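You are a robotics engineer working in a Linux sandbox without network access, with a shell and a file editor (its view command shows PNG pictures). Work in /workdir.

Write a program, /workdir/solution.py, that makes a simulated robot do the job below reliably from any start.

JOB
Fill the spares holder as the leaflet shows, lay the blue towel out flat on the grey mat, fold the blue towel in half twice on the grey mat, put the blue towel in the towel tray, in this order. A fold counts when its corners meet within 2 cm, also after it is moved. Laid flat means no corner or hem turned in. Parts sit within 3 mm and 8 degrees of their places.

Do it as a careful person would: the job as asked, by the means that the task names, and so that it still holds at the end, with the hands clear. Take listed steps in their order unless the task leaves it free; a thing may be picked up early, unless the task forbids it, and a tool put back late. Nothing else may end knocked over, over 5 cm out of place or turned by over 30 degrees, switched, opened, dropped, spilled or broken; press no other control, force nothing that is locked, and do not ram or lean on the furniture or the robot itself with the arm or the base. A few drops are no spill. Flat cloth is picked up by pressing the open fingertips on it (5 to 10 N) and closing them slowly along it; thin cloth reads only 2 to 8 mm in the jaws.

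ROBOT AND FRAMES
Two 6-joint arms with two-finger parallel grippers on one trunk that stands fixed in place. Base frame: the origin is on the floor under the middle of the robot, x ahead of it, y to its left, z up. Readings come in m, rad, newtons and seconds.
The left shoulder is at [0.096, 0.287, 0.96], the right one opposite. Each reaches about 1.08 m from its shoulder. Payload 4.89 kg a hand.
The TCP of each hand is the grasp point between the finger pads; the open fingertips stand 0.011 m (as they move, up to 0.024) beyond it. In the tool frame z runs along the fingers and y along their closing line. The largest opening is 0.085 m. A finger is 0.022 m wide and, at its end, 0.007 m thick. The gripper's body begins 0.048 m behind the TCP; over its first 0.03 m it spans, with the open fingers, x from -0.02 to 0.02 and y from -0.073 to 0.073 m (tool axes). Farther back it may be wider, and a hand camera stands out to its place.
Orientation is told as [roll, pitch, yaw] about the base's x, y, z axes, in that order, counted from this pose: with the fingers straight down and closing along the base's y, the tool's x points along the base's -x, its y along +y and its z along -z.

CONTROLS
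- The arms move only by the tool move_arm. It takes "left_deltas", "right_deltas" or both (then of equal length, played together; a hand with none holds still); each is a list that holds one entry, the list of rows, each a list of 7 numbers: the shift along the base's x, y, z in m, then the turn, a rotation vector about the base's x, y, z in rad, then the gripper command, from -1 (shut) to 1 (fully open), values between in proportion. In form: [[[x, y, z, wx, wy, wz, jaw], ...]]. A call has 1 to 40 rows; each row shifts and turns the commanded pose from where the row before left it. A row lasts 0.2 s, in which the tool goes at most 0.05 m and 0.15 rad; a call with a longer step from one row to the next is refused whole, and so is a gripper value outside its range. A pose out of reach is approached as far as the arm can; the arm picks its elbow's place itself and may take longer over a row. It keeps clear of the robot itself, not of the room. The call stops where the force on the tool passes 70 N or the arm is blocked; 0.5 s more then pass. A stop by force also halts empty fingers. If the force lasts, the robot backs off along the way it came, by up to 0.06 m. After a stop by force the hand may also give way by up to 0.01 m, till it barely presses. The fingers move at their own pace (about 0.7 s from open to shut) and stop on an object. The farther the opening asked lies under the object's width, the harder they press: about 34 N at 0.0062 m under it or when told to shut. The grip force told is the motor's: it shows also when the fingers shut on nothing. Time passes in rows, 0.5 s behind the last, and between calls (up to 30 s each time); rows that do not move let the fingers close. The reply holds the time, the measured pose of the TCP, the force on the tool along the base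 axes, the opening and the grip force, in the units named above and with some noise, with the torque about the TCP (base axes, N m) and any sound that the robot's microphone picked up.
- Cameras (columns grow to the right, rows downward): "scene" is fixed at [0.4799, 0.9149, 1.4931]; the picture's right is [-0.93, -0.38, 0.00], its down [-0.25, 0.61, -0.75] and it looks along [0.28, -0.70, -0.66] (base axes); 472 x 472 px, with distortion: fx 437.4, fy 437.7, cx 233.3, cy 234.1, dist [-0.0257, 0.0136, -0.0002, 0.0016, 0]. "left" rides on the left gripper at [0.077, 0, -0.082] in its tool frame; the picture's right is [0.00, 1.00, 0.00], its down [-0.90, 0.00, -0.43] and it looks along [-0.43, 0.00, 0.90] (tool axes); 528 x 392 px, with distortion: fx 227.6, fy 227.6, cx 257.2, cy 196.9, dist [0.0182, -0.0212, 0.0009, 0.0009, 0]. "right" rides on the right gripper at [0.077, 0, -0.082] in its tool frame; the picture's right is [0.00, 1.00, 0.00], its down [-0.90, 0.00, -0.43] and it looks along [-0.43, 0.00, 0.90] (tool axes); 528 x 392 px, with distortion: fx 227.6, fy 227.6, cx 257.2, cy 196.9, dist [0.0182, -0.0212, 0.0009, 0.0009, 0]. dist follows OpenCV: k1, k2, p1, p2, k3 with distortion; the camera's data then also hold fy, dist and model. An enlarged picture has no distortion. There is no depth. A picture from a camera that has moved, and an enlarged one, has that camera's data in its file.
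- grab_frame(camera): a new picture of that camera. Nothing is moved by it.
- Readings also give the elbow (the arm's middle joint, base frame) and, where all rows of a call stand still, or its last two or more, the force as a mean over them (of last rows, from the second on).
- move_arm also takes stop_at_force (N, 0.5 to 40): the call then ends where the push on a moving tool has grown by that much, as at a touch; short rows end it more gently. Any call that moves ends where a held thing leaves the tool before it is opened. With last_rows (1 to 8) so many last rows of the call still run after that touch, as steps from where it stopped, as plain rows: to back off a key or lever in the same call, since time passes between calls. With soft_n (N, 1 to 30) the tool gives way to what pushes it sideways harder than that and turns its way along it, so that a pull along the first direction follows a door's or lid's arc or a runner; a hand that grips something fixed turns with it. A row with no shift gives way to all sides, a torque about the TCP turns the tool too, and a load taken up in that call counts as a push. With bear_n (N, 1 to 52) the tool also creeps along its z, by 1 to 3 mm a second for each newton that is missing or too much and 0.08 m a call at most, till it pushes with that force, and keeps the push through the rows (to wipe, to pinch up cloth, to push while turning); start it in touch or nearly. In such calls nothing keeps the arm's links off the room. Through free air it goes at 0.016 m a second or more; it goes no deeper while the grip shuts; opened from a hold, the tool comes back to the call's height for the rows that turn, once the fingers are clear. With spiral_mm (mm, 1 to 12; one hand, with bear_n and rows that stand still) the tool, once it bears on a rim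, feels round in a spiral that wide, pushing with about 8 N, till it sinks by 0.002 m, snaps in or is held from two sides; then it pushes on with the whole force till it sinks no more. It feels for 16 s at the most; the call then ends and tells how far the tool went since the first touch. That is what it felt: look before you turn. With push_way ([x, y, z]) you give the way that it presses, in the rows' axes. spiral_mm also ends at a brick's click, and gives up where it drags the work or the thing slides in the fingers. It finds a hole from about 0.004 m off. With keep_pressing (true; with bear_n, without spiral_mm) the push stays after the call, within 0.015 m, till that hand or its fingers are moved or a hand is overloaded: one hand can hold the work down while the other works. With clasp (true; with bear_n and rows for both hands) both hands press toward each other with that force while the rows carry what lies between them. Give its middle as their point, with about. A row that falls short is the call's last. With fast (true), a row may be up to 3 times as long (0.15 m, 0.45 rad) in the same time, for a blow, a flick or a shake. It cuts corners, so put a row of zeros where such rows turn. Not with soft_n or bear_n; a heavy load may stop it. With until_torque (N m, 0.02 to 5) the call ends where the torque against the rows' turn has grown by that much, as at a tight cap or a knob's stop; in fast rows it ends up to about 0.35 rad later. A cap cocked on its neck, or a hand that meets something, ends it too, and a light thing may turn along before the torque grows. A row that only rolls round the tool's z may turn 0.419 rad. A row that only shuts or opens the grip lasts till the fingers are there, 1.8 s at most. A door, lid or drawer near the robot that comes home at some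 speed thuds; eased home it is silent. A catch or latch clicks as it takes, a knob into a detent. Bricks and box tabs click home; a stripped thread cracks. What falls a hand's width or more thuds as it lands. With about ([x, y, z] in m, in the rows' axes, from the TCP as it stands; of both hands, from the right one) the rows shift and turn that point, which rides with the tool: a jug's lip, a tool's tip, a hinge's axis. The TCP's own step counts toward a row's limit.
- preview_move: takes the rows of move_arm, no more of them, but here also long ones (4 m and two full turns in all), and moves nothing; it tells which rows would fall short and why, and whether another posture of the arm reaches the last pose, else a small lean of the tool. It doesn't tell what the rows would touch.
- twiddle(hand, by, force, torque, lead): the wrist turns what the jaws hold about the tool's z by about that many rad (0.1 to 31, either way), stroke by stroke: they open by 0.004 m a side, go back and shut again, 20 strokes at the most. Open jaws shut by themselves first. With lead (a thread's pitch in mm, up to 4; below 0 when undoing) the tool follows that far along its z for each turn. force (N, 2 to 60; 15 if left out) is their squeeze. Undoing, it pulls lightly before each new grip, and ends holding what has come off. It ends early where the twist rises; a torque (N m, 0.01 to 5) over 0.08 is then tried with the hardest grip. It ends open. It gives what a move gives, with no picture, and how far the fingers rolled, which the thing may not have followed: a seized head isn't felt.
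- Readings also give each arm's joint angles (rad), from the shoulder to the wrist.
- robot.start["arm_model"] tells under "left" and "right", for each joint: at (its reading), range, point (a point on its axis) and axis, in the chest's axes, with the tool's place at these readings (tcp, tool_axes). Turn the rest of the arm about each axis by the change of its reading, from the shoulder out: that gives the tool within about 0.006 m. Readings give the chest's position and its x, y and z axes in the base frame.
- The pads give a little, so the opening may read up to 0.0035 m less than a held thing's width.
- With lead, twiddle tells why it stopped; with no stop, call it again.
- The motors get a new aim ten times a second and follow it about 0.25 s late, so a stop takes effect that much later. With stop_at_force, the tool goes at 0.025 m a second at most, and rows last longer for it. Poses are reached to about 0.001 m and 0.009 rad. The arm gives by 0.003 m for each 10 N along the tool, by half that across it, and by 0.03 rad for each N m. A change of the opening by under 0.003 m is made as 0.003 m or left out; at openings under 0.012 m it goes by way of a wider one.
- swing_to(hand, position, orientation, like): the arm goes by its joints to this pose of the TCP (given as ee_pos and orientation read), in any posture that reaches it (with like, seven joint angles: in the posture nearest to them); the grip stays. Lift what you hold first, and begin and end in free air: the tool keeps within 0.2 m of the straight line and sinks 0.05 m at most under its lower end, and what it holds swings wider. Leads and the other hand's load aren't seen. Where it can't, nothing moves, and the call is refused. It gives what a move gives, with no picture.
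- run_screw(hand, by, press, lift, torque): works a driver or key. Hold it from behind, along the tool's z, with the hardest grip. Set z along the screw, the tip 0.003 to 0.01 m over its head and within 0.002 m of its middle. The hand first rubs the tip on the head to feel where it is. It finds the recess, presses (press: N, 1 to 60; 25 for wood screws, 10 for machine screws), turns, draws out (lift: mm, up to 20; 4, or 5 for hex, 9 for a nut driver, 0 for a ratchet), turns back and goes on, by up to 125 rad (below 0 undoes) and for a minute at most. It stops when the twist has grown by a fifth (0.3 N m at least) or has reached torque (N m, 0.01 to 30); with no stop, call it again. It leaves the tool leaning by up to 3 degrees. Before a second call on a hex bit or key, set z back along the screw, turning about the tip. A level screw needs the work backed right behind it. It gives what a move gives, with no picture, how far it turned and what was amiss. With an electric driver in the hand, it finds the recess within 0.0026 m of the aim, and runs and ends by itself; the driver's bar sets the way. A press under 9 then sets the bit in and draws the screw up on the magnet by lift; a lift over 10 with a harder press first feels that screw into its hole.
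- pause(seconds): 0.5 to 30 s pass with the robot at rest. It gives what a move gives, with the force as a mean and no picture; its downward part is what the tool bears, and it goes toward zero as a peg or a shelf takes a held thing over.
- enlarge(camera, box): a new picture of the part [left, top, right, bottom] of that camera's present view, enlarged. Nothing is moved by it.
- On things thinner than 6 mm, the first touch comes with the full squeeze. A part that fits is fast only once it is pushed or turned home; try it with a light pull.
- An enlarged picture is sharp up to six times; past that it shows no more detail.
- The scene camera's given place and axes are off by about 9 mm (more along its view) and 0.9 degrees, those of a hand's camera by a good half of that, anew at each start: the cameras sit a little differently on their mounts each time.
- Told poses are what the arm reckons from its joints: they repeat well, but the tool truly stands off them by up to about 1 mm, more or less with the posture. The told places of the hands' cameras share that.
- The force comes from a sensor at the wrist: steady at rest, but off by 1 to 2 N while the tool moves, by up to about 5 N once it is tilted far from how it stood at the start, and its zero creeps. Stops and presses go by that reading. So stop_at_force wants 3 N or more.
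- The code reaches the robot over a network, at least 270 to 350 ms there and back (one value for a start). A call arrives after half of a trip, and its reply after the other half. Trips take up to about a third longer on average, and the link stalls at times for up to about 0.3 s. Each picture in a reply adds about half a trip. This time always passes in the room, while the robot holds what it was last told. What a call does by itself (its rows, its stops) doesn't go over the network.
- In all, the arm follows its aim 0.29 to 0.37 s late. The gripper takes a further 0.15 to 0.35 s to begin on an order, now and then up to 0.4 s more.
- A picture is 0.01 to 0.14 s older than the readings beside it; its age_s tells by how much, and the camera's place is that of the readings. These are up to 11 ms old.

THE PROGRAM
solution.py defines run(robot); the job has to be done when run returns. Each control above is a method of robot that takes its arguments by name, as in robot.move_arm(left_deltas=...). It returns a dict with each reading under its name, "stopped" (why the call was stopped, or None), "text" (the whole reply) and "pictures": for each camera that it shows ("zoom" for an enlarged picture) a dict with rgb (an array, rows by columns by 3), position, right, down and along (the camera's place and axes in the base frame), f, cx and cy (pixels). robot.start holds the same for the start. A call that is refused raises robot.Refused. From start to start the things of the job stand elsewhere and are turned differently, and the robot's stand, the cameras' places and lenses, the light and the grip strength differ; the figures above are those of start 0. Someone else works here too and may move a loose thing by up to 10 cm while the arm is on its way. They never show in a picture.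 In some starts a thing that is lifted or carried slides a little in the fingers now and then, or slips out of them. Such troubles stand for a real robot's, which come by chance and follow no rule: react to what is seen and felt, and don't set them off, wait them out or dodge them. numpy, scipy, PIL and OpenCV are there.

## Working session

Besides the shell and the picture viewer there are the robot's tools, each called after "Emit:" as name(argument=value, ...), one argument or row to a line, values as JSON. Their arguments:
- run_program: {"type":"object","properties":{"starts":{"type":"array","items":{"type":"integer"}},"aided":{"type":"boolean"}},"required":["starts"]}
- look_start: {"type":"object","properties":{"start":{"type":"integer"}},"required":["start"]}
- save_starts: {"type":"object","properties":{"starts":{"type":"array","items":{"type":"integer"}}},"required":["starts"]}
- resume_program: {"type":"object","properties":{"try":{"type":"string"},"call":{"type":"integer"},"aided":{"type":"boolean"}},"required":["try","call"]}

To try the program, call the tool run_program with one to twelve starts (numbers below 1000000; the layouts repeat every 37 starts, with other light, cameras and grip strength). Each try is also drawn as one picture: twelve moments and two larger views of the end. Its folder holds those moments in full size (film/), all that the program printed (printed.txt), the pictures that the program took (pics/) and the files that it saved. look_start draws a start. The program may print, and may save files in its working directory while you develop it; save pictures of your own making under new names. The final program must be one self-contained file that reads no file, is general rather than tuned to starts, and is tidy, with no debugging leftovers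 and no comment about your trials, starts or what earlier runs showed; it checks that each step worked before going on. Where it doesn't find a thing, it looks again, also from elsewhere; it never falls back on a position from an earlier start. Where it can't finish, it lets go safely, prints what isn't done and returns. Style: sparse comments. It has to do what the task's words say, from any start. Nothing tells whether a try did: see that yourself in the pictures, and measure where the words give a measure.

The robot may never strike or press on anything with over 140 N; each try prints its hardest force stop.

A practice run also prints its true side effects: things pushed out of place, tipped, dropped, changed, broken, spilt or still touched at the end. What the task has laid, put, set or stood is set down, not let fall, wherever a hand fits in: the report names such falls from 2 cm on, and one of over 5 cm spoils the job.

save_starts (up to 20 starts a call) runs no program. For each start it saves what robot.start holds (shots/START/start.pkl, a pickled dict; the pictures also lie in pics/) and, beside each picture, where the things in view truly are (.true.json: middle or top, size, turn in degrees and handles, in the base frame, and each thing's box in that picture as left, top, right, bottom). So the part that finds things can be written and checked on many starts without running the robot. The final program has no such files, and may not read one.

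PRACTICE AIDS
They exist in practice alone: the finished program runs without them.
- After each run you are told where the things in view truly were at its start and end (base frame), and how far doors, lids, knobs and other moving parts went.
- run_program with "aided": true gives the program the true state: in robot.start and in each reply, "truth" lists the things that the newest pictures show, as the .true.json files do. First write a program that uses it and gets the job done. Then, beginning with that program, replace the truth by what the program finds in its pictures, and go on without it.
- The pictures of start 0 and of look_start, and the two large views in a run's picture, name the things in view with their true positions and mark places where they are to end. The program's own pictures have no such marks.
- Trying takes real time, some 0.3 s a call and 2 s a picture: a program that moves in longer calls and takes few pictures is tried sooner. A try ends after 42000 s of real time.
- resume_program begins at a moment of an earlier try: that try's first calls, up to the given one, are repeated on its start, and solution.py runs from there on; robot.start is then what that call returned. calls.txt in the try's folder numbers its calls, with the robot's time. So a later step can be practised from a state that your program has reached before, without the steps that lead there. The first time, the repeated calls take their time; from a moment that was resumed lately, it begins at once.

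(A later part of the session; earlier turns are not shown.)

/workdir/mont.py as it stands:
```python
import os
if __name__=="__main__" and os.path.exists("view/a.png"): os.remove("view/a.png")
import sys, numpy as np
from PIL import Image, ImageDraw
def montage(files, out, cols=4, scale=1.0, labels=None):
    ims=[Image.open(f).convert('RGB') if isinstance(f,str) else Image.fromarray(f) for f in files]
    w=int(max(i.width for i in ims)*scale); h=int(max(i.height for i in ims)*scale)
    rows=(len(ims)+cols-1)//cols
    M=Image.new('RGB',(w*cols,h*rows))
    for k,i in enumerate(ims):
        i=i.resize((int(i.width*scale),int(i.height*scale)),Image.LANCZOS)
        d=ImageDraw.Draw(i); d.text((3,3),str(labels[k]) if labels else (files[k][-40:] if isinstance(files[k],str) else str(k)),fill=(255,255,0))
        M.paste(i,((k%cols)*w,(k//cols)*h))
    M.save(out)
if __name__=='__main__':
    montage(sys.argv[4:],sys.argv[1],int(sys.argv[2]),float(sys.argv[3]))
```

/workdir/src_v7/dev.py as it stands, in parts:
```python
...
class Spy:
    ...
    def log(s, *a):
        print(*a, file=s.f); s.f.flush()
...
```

View /workdir/view/a.png

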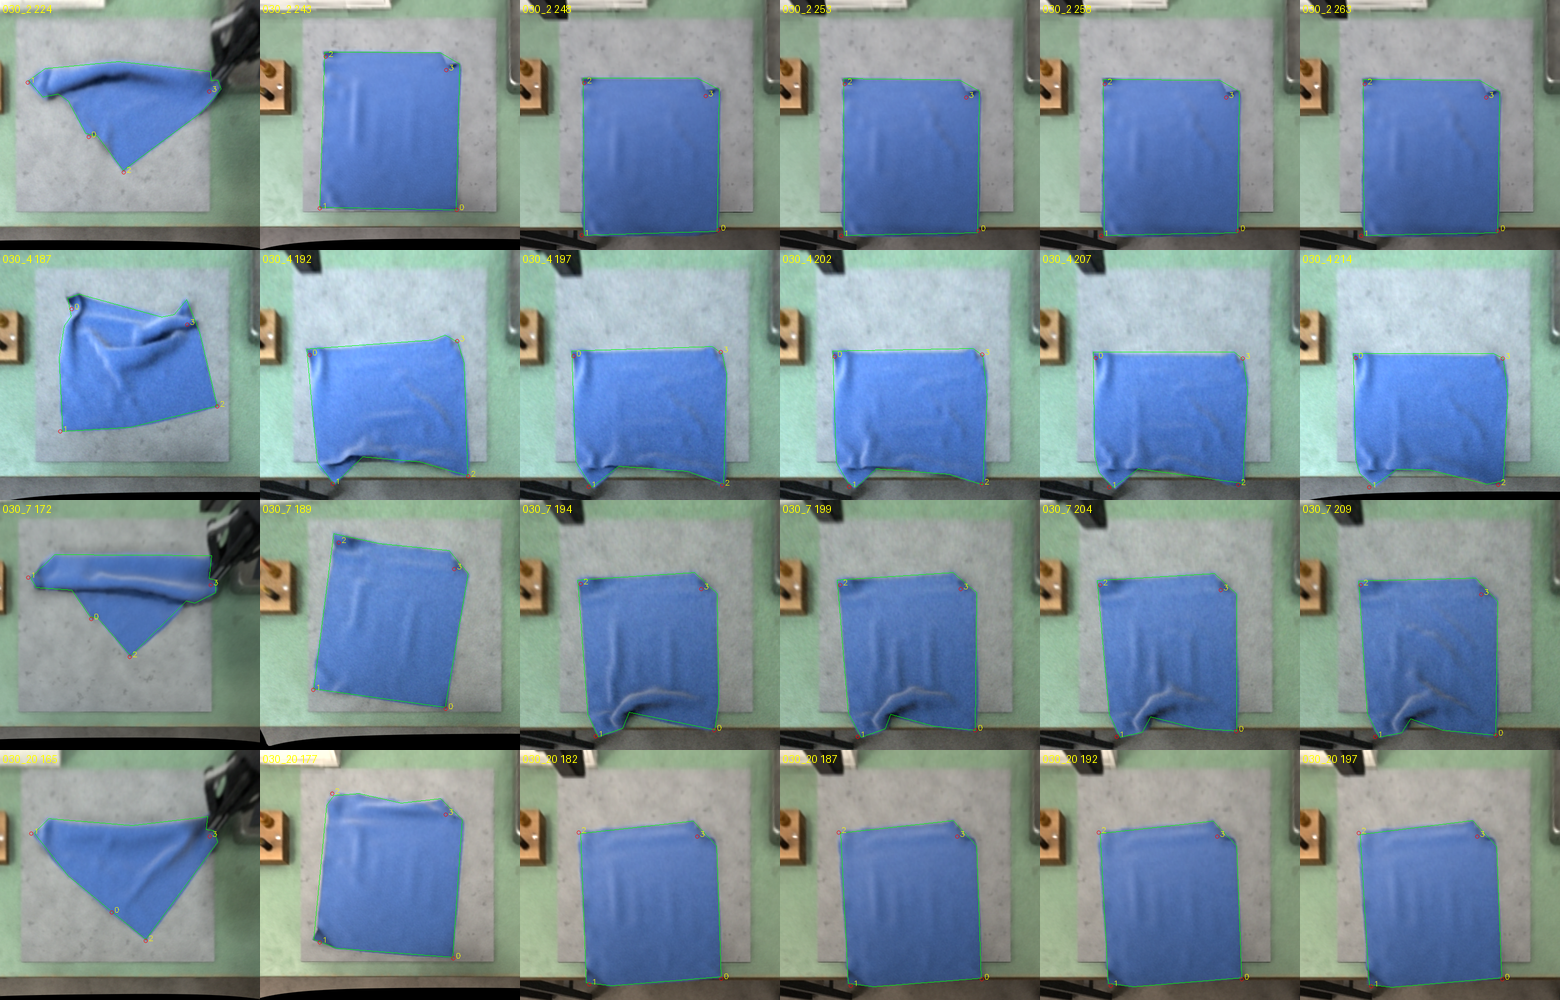

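```bash
cd /workdir; for s in 1 2 3 4 6 7 16 17 18 20 21; do echo "== $s"; grep -h '^#' runs/030_start$s/log.txt | awk '/turned/{t=1;next} t&&/survey/{print;t=0} /result|variant|trouble folds/{print}' | sed -E 's/^# //; s/[][,]//g; s/result //; s/survey/S/; s/share //; s/truth/t/; s/ +/ /g' | awk '/^fold1/{$6=$7=$8=$9=""} /^tray/{NF=9} {print}' | cut -c1-130; done; sed -n '/^177/,/^192/p' runs/030_start20/log.txt | cut -c1-200
```

```text
== 1
variant 1 0.017 0
S 205 1.008 t 1.0 | 3/2 z1 | 3/1 z1 | 5/2 z1 | 6/6 z2 271 315 276 321 skew -7 mid -21 -25 FLAT
fold1 216 gaps 16 21     -1 0 -1 0 4 2 21 1 1 8 13 -2
fold2 240 gaps 6 17 18 24 25 40 -8 0 9 -9 2 3 15 3 1 -23 -8 7
tray 253 gaps 14 16 16 20 31 33
variant 1 0.017 1
S 389 1.001 t 1.0 | 5/4 z1 | 1/8 z7 | 12/11 z9 | 7/3 z1 274 310 276 317 skew 6 mid -16 -21 
S 415 1.006 t 1.0 | -1/5 z3 | 2/1 z1 | 2/0 z3 | 18/16 z2 276 312 274 316 skew -5 mid -26 -27 
== 2
variant 2 0.021 0
S 296 1.022 t 1.0 | 4/1 z2 | 6/4 z2 | 4/4 z1 | 5/15 z14 276 316 277 320 skew -4 mid -14 11 FLAT
fold1 307 gaps 11 13     1 3 -19 -11 3 1 0 1 3 2 12 -9
fold2 331 gaps 11 12 17 18 19 23 -8 -3 21 -20 -3 1 -9 -3 2 -23 -2 13
tray 344 gaps 12 13 15 18 20 27
variant 2 0.021 1
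== 3
variant 3 0.026 0
S 274 1.007 t 0.98 | 6/4 z1 | 3/1 z4 | 6/5 z1 | 2/5 z7 274 316 274 314 skew -2 mid -20 -7 FLAT
fold1 285 gaps 4 10     -5 -1 8 3 6 -9 2 1 -18 -6 -4 5
fold2 309 gaps 5 7 7 8 9 12 -6 -3 8 -12 -2 11 -7 -2 16 -8 -7 5
tray 322 gaps 5 6 7 8 12 13
== 4
variant 4 0.017 1
== 6
variant 6 0.026 1
S 207 1.012 t 1.0 | -2/1 z7 | 3/3 z3 | 5/5 z1 | 2/3 z1 276 316 276 314 skew 5 mid -26 -25 FLAT
fold1 218 gaps 16 16     1 0 -14 1 3 1 16 -2 1 9 11 -6
fold2 243 gaps 5 15 18 18 19 31 1 2 2 -1 -2 1 17 -6 1 -14 -9 2
tray 256 gaps 5 11 12 22 27 29
variant 6 0.026 0
S 383 1.001 t 1.0 | 5/3 z1 | 4/2 z1 | 1/3 z1 | 3/5 z1 316 274 310 268 skew -4 mid -39 -20 FLAT
fold1 394 gaps 16 18     17 0 1 -1 2 4 0 0 -9 10 12 -5
fold2 418 gaps 5 11 12 14 16 25 9 -1 1 -5 -1 4 -1 1 5 -15 -6 7
tray 431 gaps 3 4 6 13 16 16
== 7
variant 7 0.017 0
S 316 1.003 t 0.99 | 9/5 z1 | 3/3 z3 | 2/2 z1 | 16/18 z10 278 317 275 313 skew 2 mid -8 -2 
== 16
variant 16 0.021 0
S 227 1.013 t 0.98 | -1/8 z14 | 3/3 z5 | 5/8 z1 | 3/2 z3 276 319 276 311 skew 1 mid -18 -13 FLAT
fold1 238 gaps 12 16     1 1 -13 -11 -6 1 -3 0 7 3 16 -7
fold2 262 gaps 10 12 15 16 16 19 -7 -4 14 -14 -7 1 -1 1 5 -20 -1 6
tray 275 gaps 9 10 10 16 20 25
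variant 16 0.021 1
== 17
variant 17 0.026 0
S 200 1.011 t 1.0 | 7/5 z1 | 1/3 z1 | 5/5 z1 | 3/3 z1 276 316 274 311 skew 3 mid -20 -18 FLAT
fold1 211 gaps 3 14     -1 0 -7 -1 1 3 -4 0 3 9 -9 -5
fold2 235 gaps 5 8 9 11 16 16 -4 -3 11 -4 -1 2 -7 -4 4 5 -10 12
tray 248 gaps 2 11 13 13 17 18
variant 17 0.026 1
== 18
variant 18 0.017 1
S 202 1.013 t 1.0 | 1/1 z4 | 1/3 z2 | 5/4 z1 | 3/1 z1 275 313 275 316 skew 2 mid -19 12 FLAT
fold1 213 gaps 14 14     0 1 -6 -14 2 4 0 4 3 10 11 -3
fold2 238 gaps 4 8 17 17 18 18 -4 0 12 -18 -5 4 -1 -2 5 -18 -9 4
tray 251 gaps 11 14 16 18 21 23
variant 18 0.017 0
== 20
variant 20 0.021 1
S 247 1.003 t 1.0 | 5/2 z1 | 4/3 z3 | 7/5 z5 | 2/2 z1 273 316 275 315 skew 1 mid -20 -3 FLAT
fold1 258 gaps 5 9     -1 0 -6 -2 2 1 -1 0 5 6 4 -3
fold2 283 gaps 5 7 8 12 15 19 -9 -4 19 -15 -5 1 -13 -7 5 -10 -6 12
tray 296 gaps 5 6 7 11 11 17
variant 20 0.021 0
== 21
variant 21 0.026 1
S 215 1.019 t 1.0 | 2/3 z5 | 5/5 z5 | 5/5 z1 | 6/14 z14 277 316 279 318 skew -1 mid -13 -5 FLAT
fold1 226 gaps 6 16     6 -7 -23 -8 0 2 -6 -3 7 1 2 -11
fold2 251 gaps 4 10 12 24 26 30 8 -9 23 -12 -7 1 -10 -7 5 -4 1 5
tray 264 gaps 6 8 12 17 19 26
variant 21 0.026 0
S 525 1.007 t 0.99 | 1/2 z5 | 4/3 z1 | -1/4 z2 | -2/4 z15 275 316 271 312 skew 2 mid -28 -6 FLAT
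fold1 536 gaps 18 28     -1 0 -5 -14 -12 3 -2 1 4 7 22 -20
fold2 560 gaps 11 20 26 95 98 99 86 -41 1 -7 -6 3 1 2 2 -6 -15 21
tray 573 gaps 13 22 32 93 93 95
177 grab_frame wall 669 towel [[0.633, -0.113, 0.749], [0.665, 0.154, 0.768], [0.963, 0.129, 0.745], [0.921, -0.098, 0.765]] open 0.96 top 0.768
# survey 177 share 0.973 truth 0.96 | 13/8 z1 | 6/11 z24 | 1/3 z5 | 30/47 z21 [273 311 275 313] skew -1 mid [-27  14] 
# overhang 177 [-74, -39]
178 move_arm wall 672 t 445.6 | l [0.7307, 0.1303, 0.7721] F [-0.2, 0.2, 0.1] w 0.0 | r [0.7022, -0.0906, 0.7727] F [-0.1, 0.6, 1.0] w 0.0 
179 move_arm wall 690 t 450.5 | l [0.6414, 0.107, 0.7693] F [2.4, 0.7, 2.7] w 0.0 | r [0.6414, -0.1158, 0.7699] F [1.3, 1.7, 3.5] w 0.0 {'bear_n': 3}
180 move_arm wall 694 t 451.9 | l [0.6407, 0.1069, 0.8277] F [-0.1, 0.1, -0.8] w 0.0 | r [0.6409, -0.1161, 0.8292] F [-0.7, 0.3, 1.1] w 0.0 
181 move_arm wall 696 t 454.3 | l [0.579, 0.3595, 1.0383] F [0.0, 0.1, -0.4] w 0.0 | r [0.5928, -0.0994, 1.0854] F [-0.1, 1.0, 0.9] w 0.0848 
182 grab_frame wall 696 towel [[0.592, -0.136, 0.752], [0.581, 0.128, 0.76], [0.885, 0.149, 0.745], [0.877, -0.088, 0.765]] open 0.98 top 0.765
# survey 182 share 0.986 truth 0.98 | 6/3 z1 | 6/7 z16 | 1/2 z8 | 29/48 z21 [276 309 269 315] skew -12 mid [-81  12] 
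# overhang 182 [12, 1]
183 move_arm wall 699 t 457.8 | l [0.6496, 0.1063, 0.7728] F [0.0, -0.1, 0.1] w 0.0 | r [0.6571, -0.102, 0.7719] F [0.1, 0.4, 1.7] w 0.0 
184 move_arm wall 708 t 460.6 | l [0.6419, 0.1005, 0.7691] F [1.8, 1.4, 2.2] w 0.0 | r [0.6404, -0.1092, 0.7702] F [0.1, 0.7, 1.5] w 0.0 {'bear_n': 3}
185 move_arm wall 712 t 462.0 | l [0.6416, 0.0992, 0.8279] F [-0.2, 0.2, -0.4] w 0.0 | r [0.64, -0.1095, 0.8293] F [-0.5, -0.2, 0.9] w 0.0 
186 move_arm wall 714 t 464.7 | l [0.5794, 0.3582, 1.0394] F [0.1, 0.0, -0.1] w 0.0 | r [0.5942, -0.0996, 1.0855] F [-0.3, -0.7, 0.9] w 0.0851 
187 grab_frame wall 715 towel [[0.591, -0.137, 0.75], [0.578, 0.125, 0.76], [0.885, 0.149, 0.745], [0.877, -0.088, 0.765]] open 0.97 top 0.765
# survey 187 share 0.988 truth 0.97 | 7/3 z1 | 7/8 z16 | 0/3 z6 | 28/47 z21 [276 312 268 316] skew -11 mid [-81  13] 
# overhang 187 [14, 2]
188 move_arm wall 717 t 468.4 | l [0.6477, 0.104, 0.7718] F [0.1, 0.4, 0.2] w 0.0 | r [0.6565, -0.1019, 0.7718] F [0.0, 0.7, 1.4] w 0.0 
189 move_arm wall 725 t 471.2 | l [0.6419, 0.0988, 0.7692] F [1.8, 2.5, 2.8] w 0.0 | r [0.6415, -0.1079, 0.77] F [0.3, 0.7, 1.7] w 0.0 {'bear_n': 3}
190 move_arm wall 729 t 472.6 | l [0.6413, 0.099, 0.8276] F [-0.3, 0.4, -0.6] w 0.0 | r [0.6408, -0.1081, 0.8301] F [-0.1, 0.0, 1.2] w 0.0 
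191 move_arm wall 731 t 475.1 | l [0.5789, 0.3597, 1.0391] F [-0.1, -0.1, -0.3] w 0.0 | r [0.5936, -0.0998, 1.0861] F [0.5, 0.2, 1.0] w 0.0851 
192 grab_frame wall 731 towel [[0.591, -0.137, 0.749], [0.578, 0.125, 0.76], [0.885, 0.149, 0.745], [0.877, -0.088, 0.765]] open 0.98 top 0.765
```

```bash
cd /workdir; cat > t_f1.py <<'E'
import re,glob,sys,numpy as np
def U(v): return v/np.linalg.norm(v)
for run in sys.argv[1:]:
  for d in sorted(glob.glob(f'runs/{run}_start*'),key=lambda s:int(s.split('start')[1])):
    L=open(d+'/log.txt').read().split('\n')
    for i,l in enumerate(L):
        if not l.startswith('# result fold1'): continue
        tw=[j for j in range(i) if ' towel [[' in L[j]]
        g=max(j for j in range(i) if L[j].startswith('# grip') and 'left' in L[j] and 'right' in L[j])
        get=lambda j:np.array(eval(re.search(r'towel (\[\[.*\]\])',L[j]).group(1)))
        c0=get(max(j for j in tw if j<g)); c1=get(tw[-1])
        P=[np.array(eval(x)) for x in re.findall(r'\| [lr] (\[.*?\])',L[g-2])]
        F=[eval(x) for x in re.findall(r'F (\[.*?\])',L[g-2])]
        idx=[np.argmax(c0[:,:2]@w) for w in ([-1,1],[1,1],[-1,-1],[1,-1])]
        nl,fl,nr,fr=c0[idx,:2]; out=[]
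        for p,(a,b) in zip(P,((nl,fl),(nr,fr))):
            u=U(b-a); out+=[(p[:2]-(a+b)/2)@u*1000,abs((p[:2]-a)@[-u[1],u[0]])*1000]
        nl,fl,nr,fr=c1[idx]; way=np.array([.707,-.707,0]); line=np.array([.707,.707,0])
        print(d[5:].replace('start','').ljust(7),'L%3.0f/%3.0f'%(np.linalg.norm(c0[idx[0]]-c0[idx[1]])*1000,np.linalg.norm(c0[idx[2]]-c0[idx[3]])*1000),''.join(map(str,idx)),'pinch l %3.0f/%2.0f r %3.0f/%2.0f'%tuple(out),re.findall(r"0\.00\d+",L[g]),'Fx',[f[0] for f in F],'Fz',[f[2] for f in F],'| far-near: left way %3.0f line %3.0f  right way %3.0f line %3.0f'%((fl-nl)@way*1000,(fl-nl)@line*1000,(fr-nr)@way*1000,(fr-nr)@line*1000),'z',np.round((c1[idx,2]-.744)*1000).astype(int))
E
python3 t_f1.py 028 029 030
```

```text
028_3   L273/257 3201 pinch l   1/13 r   5/16 ['0.0028', '0.0028'] Fx [-2.5, -5.6] Fz [6.2, 5.7] | far-near: left way   1 line   4  right way   7 line  16 z [  4   1  -2 -21]
028_5   L219/273 3201 pinch l  21/ 6 r   1/16 ['0.0025', '0.0025'] Fx [-0.3, -1.2] Fz [5.2, 6.6] | far-near: left way   5 line   8  right way   7 line   3 z [ 11  19 -15 -16]
028_20  L305/307 2130 pinch l   4/15 r   1/17 ['0.0029', '0.0023'] Fx [1.9, -1.6] Fz [6.3, 7.1] | far-near: left way   4 line  -3  right way   1 line   2 z [ 1  1  0 -9]
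028_21  L305/313 2130 pinch l  -0/14 r  -1/15 ['0.0019', '0.0027'] Fx [1.7, -3.9] Fz [5.9, 6.7] | far-near: left way  -3 line   0  right way   2 line  -6 z [  4   1  -9 -17]
029_1   L281/303 1203 pinch l  19/ 2 r  10/ 6 ['0.0025', '0.0028'] Fx [1.4, -3.1] Fz [5.3, 6.0] | far-near: left way   3 line  -4  right way  17 line  11 z [  3   1  -2 -29]
029_2   L315/265 1203 pinch l   2/15 r  31/17 ['0.0024', '0.0024'] Fx [-0.2, -1.2] Fz [5.5, 6.8] | far-near: left way   2 line -18  right way  29 line -22 z [  8   1 -21  -9]
029_3   L312/284 1203 pinch l   1/12 r  18/ 4 ['0.0028', '0.0023'] Fx [-2.9, -3.2] Fz [5.5, 6.9] | far-near: left way   5 line  -1  right way  11 line  11 z [  4   1  -3 -24]
029_4   L269/249 3201 pinch l   4/11 r  16/ 4 ['0.0028', '0.0028'] Fx [-0.7, -1.3] Fz [6.1, 6.1] | far-near: left way   3 line  -3  right way  20 line  18 z [  2   1 -10 -31]
029_5   L273/276 1023 pinch l  -3/15 r  -0/13 ['0.0025', '0.0028'] Fx [-1.8, 1.7] Fz [6.3, 5.3] | far-near: left way   5 line  -2  right way   3 line  -4 z [  5   1 -13 -21]
029_6   L308/279 1203 pinch l  -6/ 9 r  22/ 6 ['0.0027', '0.0025'] Fx [-0.7, -0.1] Fz [5.9, 7.1] | far-near: left way  -8 line  -6  right way  28 line -18 z [ 16   1 -21 -13]
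029_7   L309/304 1203 pinch l  -0/14 r   8/ 9 ['0.0024', '0.0024'] Fx [1.5, 1.7] Fz [6.0, 5.7] | far-near: left way   1 line   2  right way  15 line  16 z [  9   1  -9 -24]
029_16  L275/225 3201 pinch l   2/11 r  24/26 ['0.0027', '0.0023'] Fx [-0.7, -3.7] Fz [6.6, 5.7] | far-near: left way   1 line   1  right way   1 line   4 z [  2   1 -19 -19]
029_17  L313/309 1203 pinch l   1/11 r   5/15 ['0.0023', '0.0023'] Fx [-1.9, -1.9] Fz [5.1, 5.2] | far-near: left way   6 line   6  right way  13 line  13 z [  1   1 -13 -27]
029_20  L315/267 1203 pinch l  -1/15 r  24/13 ['0.0029', '0.0029'] Fx [-1.1, -1.0] Fz [6.0, 5.9] | far-near: left way   2 line  -5  right way   8 line   4 z [  5   1 -20 -30]
029_21  L319/312 1203 pinch l  -0/14 r   3/15 ['0.0023', '0.0023'] Fx [-3.7, 0.6] Fz [5.7, 5.0] | far-near: left way   1 line   0  right way  16 line  13 z [  3   1 -12 -30]
030_1   L318/314 2130 pinch l  -0/14 r   2/14 ['0.0025', '0.0028'] Fx [0.7, -2.7] Fz [5.2, 5.9] | far-near: left way -17 line -13  right way   3 line -16 z [ 1  2 -2 -1]
030_2   L314/306 2130 pinch l  -2/12 r   8/14 ['0.0019', '0.0024'] Fx [0.8, -3.6] Fz [7.2, 6.4] | far-near: left way  -9 line  -6  right way   6 line  -7 z [  3   1  -9 -19]
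030_3   L314/309 0312 pinch l   2/11 r   1/14 ['0.0028', '0.0028'] Fx [-0.1, -4.5] Fz [6.6, 5.7] | far-near: left way   1 line  -3  right way   3 line  -4 z [  8   5  -9 -18]
030_6   L315/317 2130 pinch l   0/13 r  -2/13 ['0.0025', '0.0027'] Fx [1.2, 2.4] Fz [7.2, 5.3] | far-near: left way -14 line  -7  right way   2 line -13 z [  1   1  -6 -14]
030_6   L276/275 0132 pinch l  -1/15 r  -2/13 ['0.0025', '0.0027'] Fx [-0.9, -1.1] Fz [6.6, 6.0] | far-near: left way -14 line -11  right way   1 line -16 z [ 1  4 -5 -9]
030_16  L315/314 2130 pinch l   3/ 9 r   0/12 ['0.0023', '0.0023'] Fx [-0.3, 0.1] Fz [5.7, 6.6] | far-near: left way  -1 line -10  right way   9 line -12 z [  7   1  -7 -13]
030_17  L314/316 2130 pinch l   1/14 r  -1/12 ['0.0023', '0.002'] Fx [0.3, -1.8] Fz [5.8, 7.1] | far-near: left way   1 line   3  right way -13 line  -1 z [ 3  3 -5 -7]
030_18  L317/315 2130 pinch l   3/12 r  -0/13 ['0.0023', '0.0023'] Fx [3.5, -0.8] Fz [6.0, 5.6] | far-near: left way  -8 line -11  right way  -0 line -14 z [ 3  4 -3 -6]
030_20  L316/314 2130 pinch l  -1/12 r  -1/14 ['0.0029', '0.0023'] Fx [-2.0, -0.5] Fz [5.8, 5.9] | far-near: left way  -2 line   1  right way  -2 line  -8 z [ 5  1 -3 -6]
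030_21  L314/305 2130 pinch l   0/12 r   7/15 ['0.0023', '0.0023'] Fx [0.2, -1.9] Fz [5.9, 5.8] | far-near: left way  -4 line   1  right way  10 line  -3 z [  7   2 -11 -23]
030_21  L313/312 1203 pinch l   1/13 r   5/13 ['0.0019', '0.0019'] Fx [-0.5, -0.6] Fz [2.4, -0.5] | far-near: left way  -1 line  18  right way -10 line  21 z [  3   4  -5 -20]
```

```bash
cd /workdir; cat > dn.py <<'E'
"""dn.py cols scale run_start:n,n,... -> montage of survey dumps by call number"""
import sys,os,cv2,numpy as np
from mont import montage
out=[]
for a in sys.argv[3:]:
    run,ns=a.split(':')
    for n in ns.split(','):
        im=cv2.imread(f'runs/{run[:3]}_start{run[4:]}/d_{int(n):03d}.png')[...,::-1]
        out.append((np.clip((im.astype(float)-30)*1.8,0,255).astype(np.uint8)[90:,50:470],run+' '+n))
if os.path.exists('view/a.png'): os.remove('view/a.png')
montage([s[0] for s in out],'view/a.png',int(sys.argv[1]),float(sys.argv[2]),[s[1] for s in out])
E
python3 dn.py 4 0.9 030_1:205,216 030_6:207,218,383,394 030_18:202,213 030_21:525,536 030_17:200,211; grep -E '^(216|213|218|394|211) ' runs/030_start{1,6,17,18}/log.txt | grep -o 'start.*:[0-9]* \|top.*' | paste - - | head; sed -n '/^205/,/^216/p' runs/030_start1/log.txt | cut -c1-200
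```

```text
start1/log.txt:211 	start1/log.txt:213 
start1/log.txt:216 	top 0.76
start1/log.txt:218 	start1/log.txt:394 
start6/log.txt:211 move_arm wall 866 t 524.4 | l [0.789, 0.1462, 0.7698] F [1.2, -0.4, 7.2] w 0.0025 | r [0.798, -0.0994, 0.7696] F [2.4, 0.7, 5.3] w 0.0027 {'bear_n': 	start6/log.txt:213 
start6/log.txt:216 	start6/log.txt:218 
top 0.759	start6/log.txt:394 
top 0.756	start17/log.txt:211 
top 0.756	start17/log.txt:213 
start17/log.txt:216 	start17/log.txt:218 
start17/log.txt:394 	start18/log.txt:211 
205 grab_frame wall 832 towel [[1.008, -0.06, 0.746], [1.007, 0.212, 0.745], [0.689, 0.211, 0.745], [0.694, -0.062, 0.745]] open 1.0 top 0.752
# survey 205 share 1.008 truth 1.0 | 3/2 z1 | 3/1 z1 | 5/2 z1 | 6/6 z2 [271 315 276 321] skew -7 mid [-21 -25] FLAT
206 move_arm wall 835 t 504.0 | l [0.848, 0.1975, 0.8884] F [-0.1, 0.3, 0.1] w 0.014 | r [0.8512, -0.0456, 0.8882] F [-0.8, -0.7, 0.1] w 0.0851 
207 move_arm wall 842 t 506.3 | l [0.8475, 0.1974, 0.7694] F [-0.2, -0.1, 0.5] w 0.042 | r [0.8535, -0.047, 0.7687] F [-0.5, -0.6, 0.4] w 0.042 
208 move_arm wall 847 t 508.2 | l [0.8479, 0.1972, 0.7687] F [-1.0, 0.4, 6.2] w 0.042 | r [0.8538, -0.0468, 0.7671] F [-1.2, -1.0, 6.5] w 0.042 {'bear_n': 6}
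209 move_arm wall 903 t 517.0 | l [0.8479, 0.1972, 0.7706] F [0.7, -1.6, 5.2] w 0.0045 | r [0.853, -0.0468, 0.7692] F [-2.7, 0.4, 5.9] w 0.0036 {'bear_n': 6}
210 move_arm wall 916 t 519.1 | l [0.8474, 0.1973, 0.785] F [0.3, -0.7, -0.6] w 0.0025 | r [0.8532, -0.0472, 0.7832] F [-0.3, 0.4, 0.1] w 0.0028 
# grip 210 0.042 [('left', 0.0025, 0.0), ('right', 0.0028, 0.0)]
211 move_arm wall 941 t 523.1 | l [0.7759, 0.2676, 0.9296] F [-0.8, -1.7, 0.1] w 0.0025 | r [0.5997, 0.092, 0.9298] F [1.7, 0.7, 0.0] w 0.0028 
212 move_arm wall 971 t 527.4 | l [0.9144, 0.1287, 0.7749] F [-2.1, 0.2, 1.8] w 0.0025 | r [0.7386, -0.0477, 0.775] F [1.0, 0.5, 0.5] w 0.0031 
213 move_arm wall 980 t 528.9 | l [0.9144, 0.1288, 0.774] F [0.0, 0.3, 0.2] w 0.0157 | r [0.7386, -0.0475, 0.7741] F [0.1, -1.0, 0.1] w 0.016 
214 move_arm wall 989 t 531.3 | l [0.9272, 0.1149, 0.8421] F [-0.1, -0.1, -0.4] w 0.0157 | r [0.753, -0.062, 0.8409] F [-0.3, -0.1, 0.0] w 0.016 
215 move_arm wall 992 t 535.8 | l [0.5799, 0.4605, 1.0397] F [-0.2, -0.4, -0.1] w 0.0157 | r [0.6433, -0.0006, 1.086] F [0.3, -0.6, -0.7] w 0.0851 
216 grab_frame wall 993 towel [[0.631, 0.041, 0.743], [0.825, 0.238, 0.746], [0.846, 0.235, 0.745], [0.64, 0.054, 0.742]] open 0.53 top 0.76
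```

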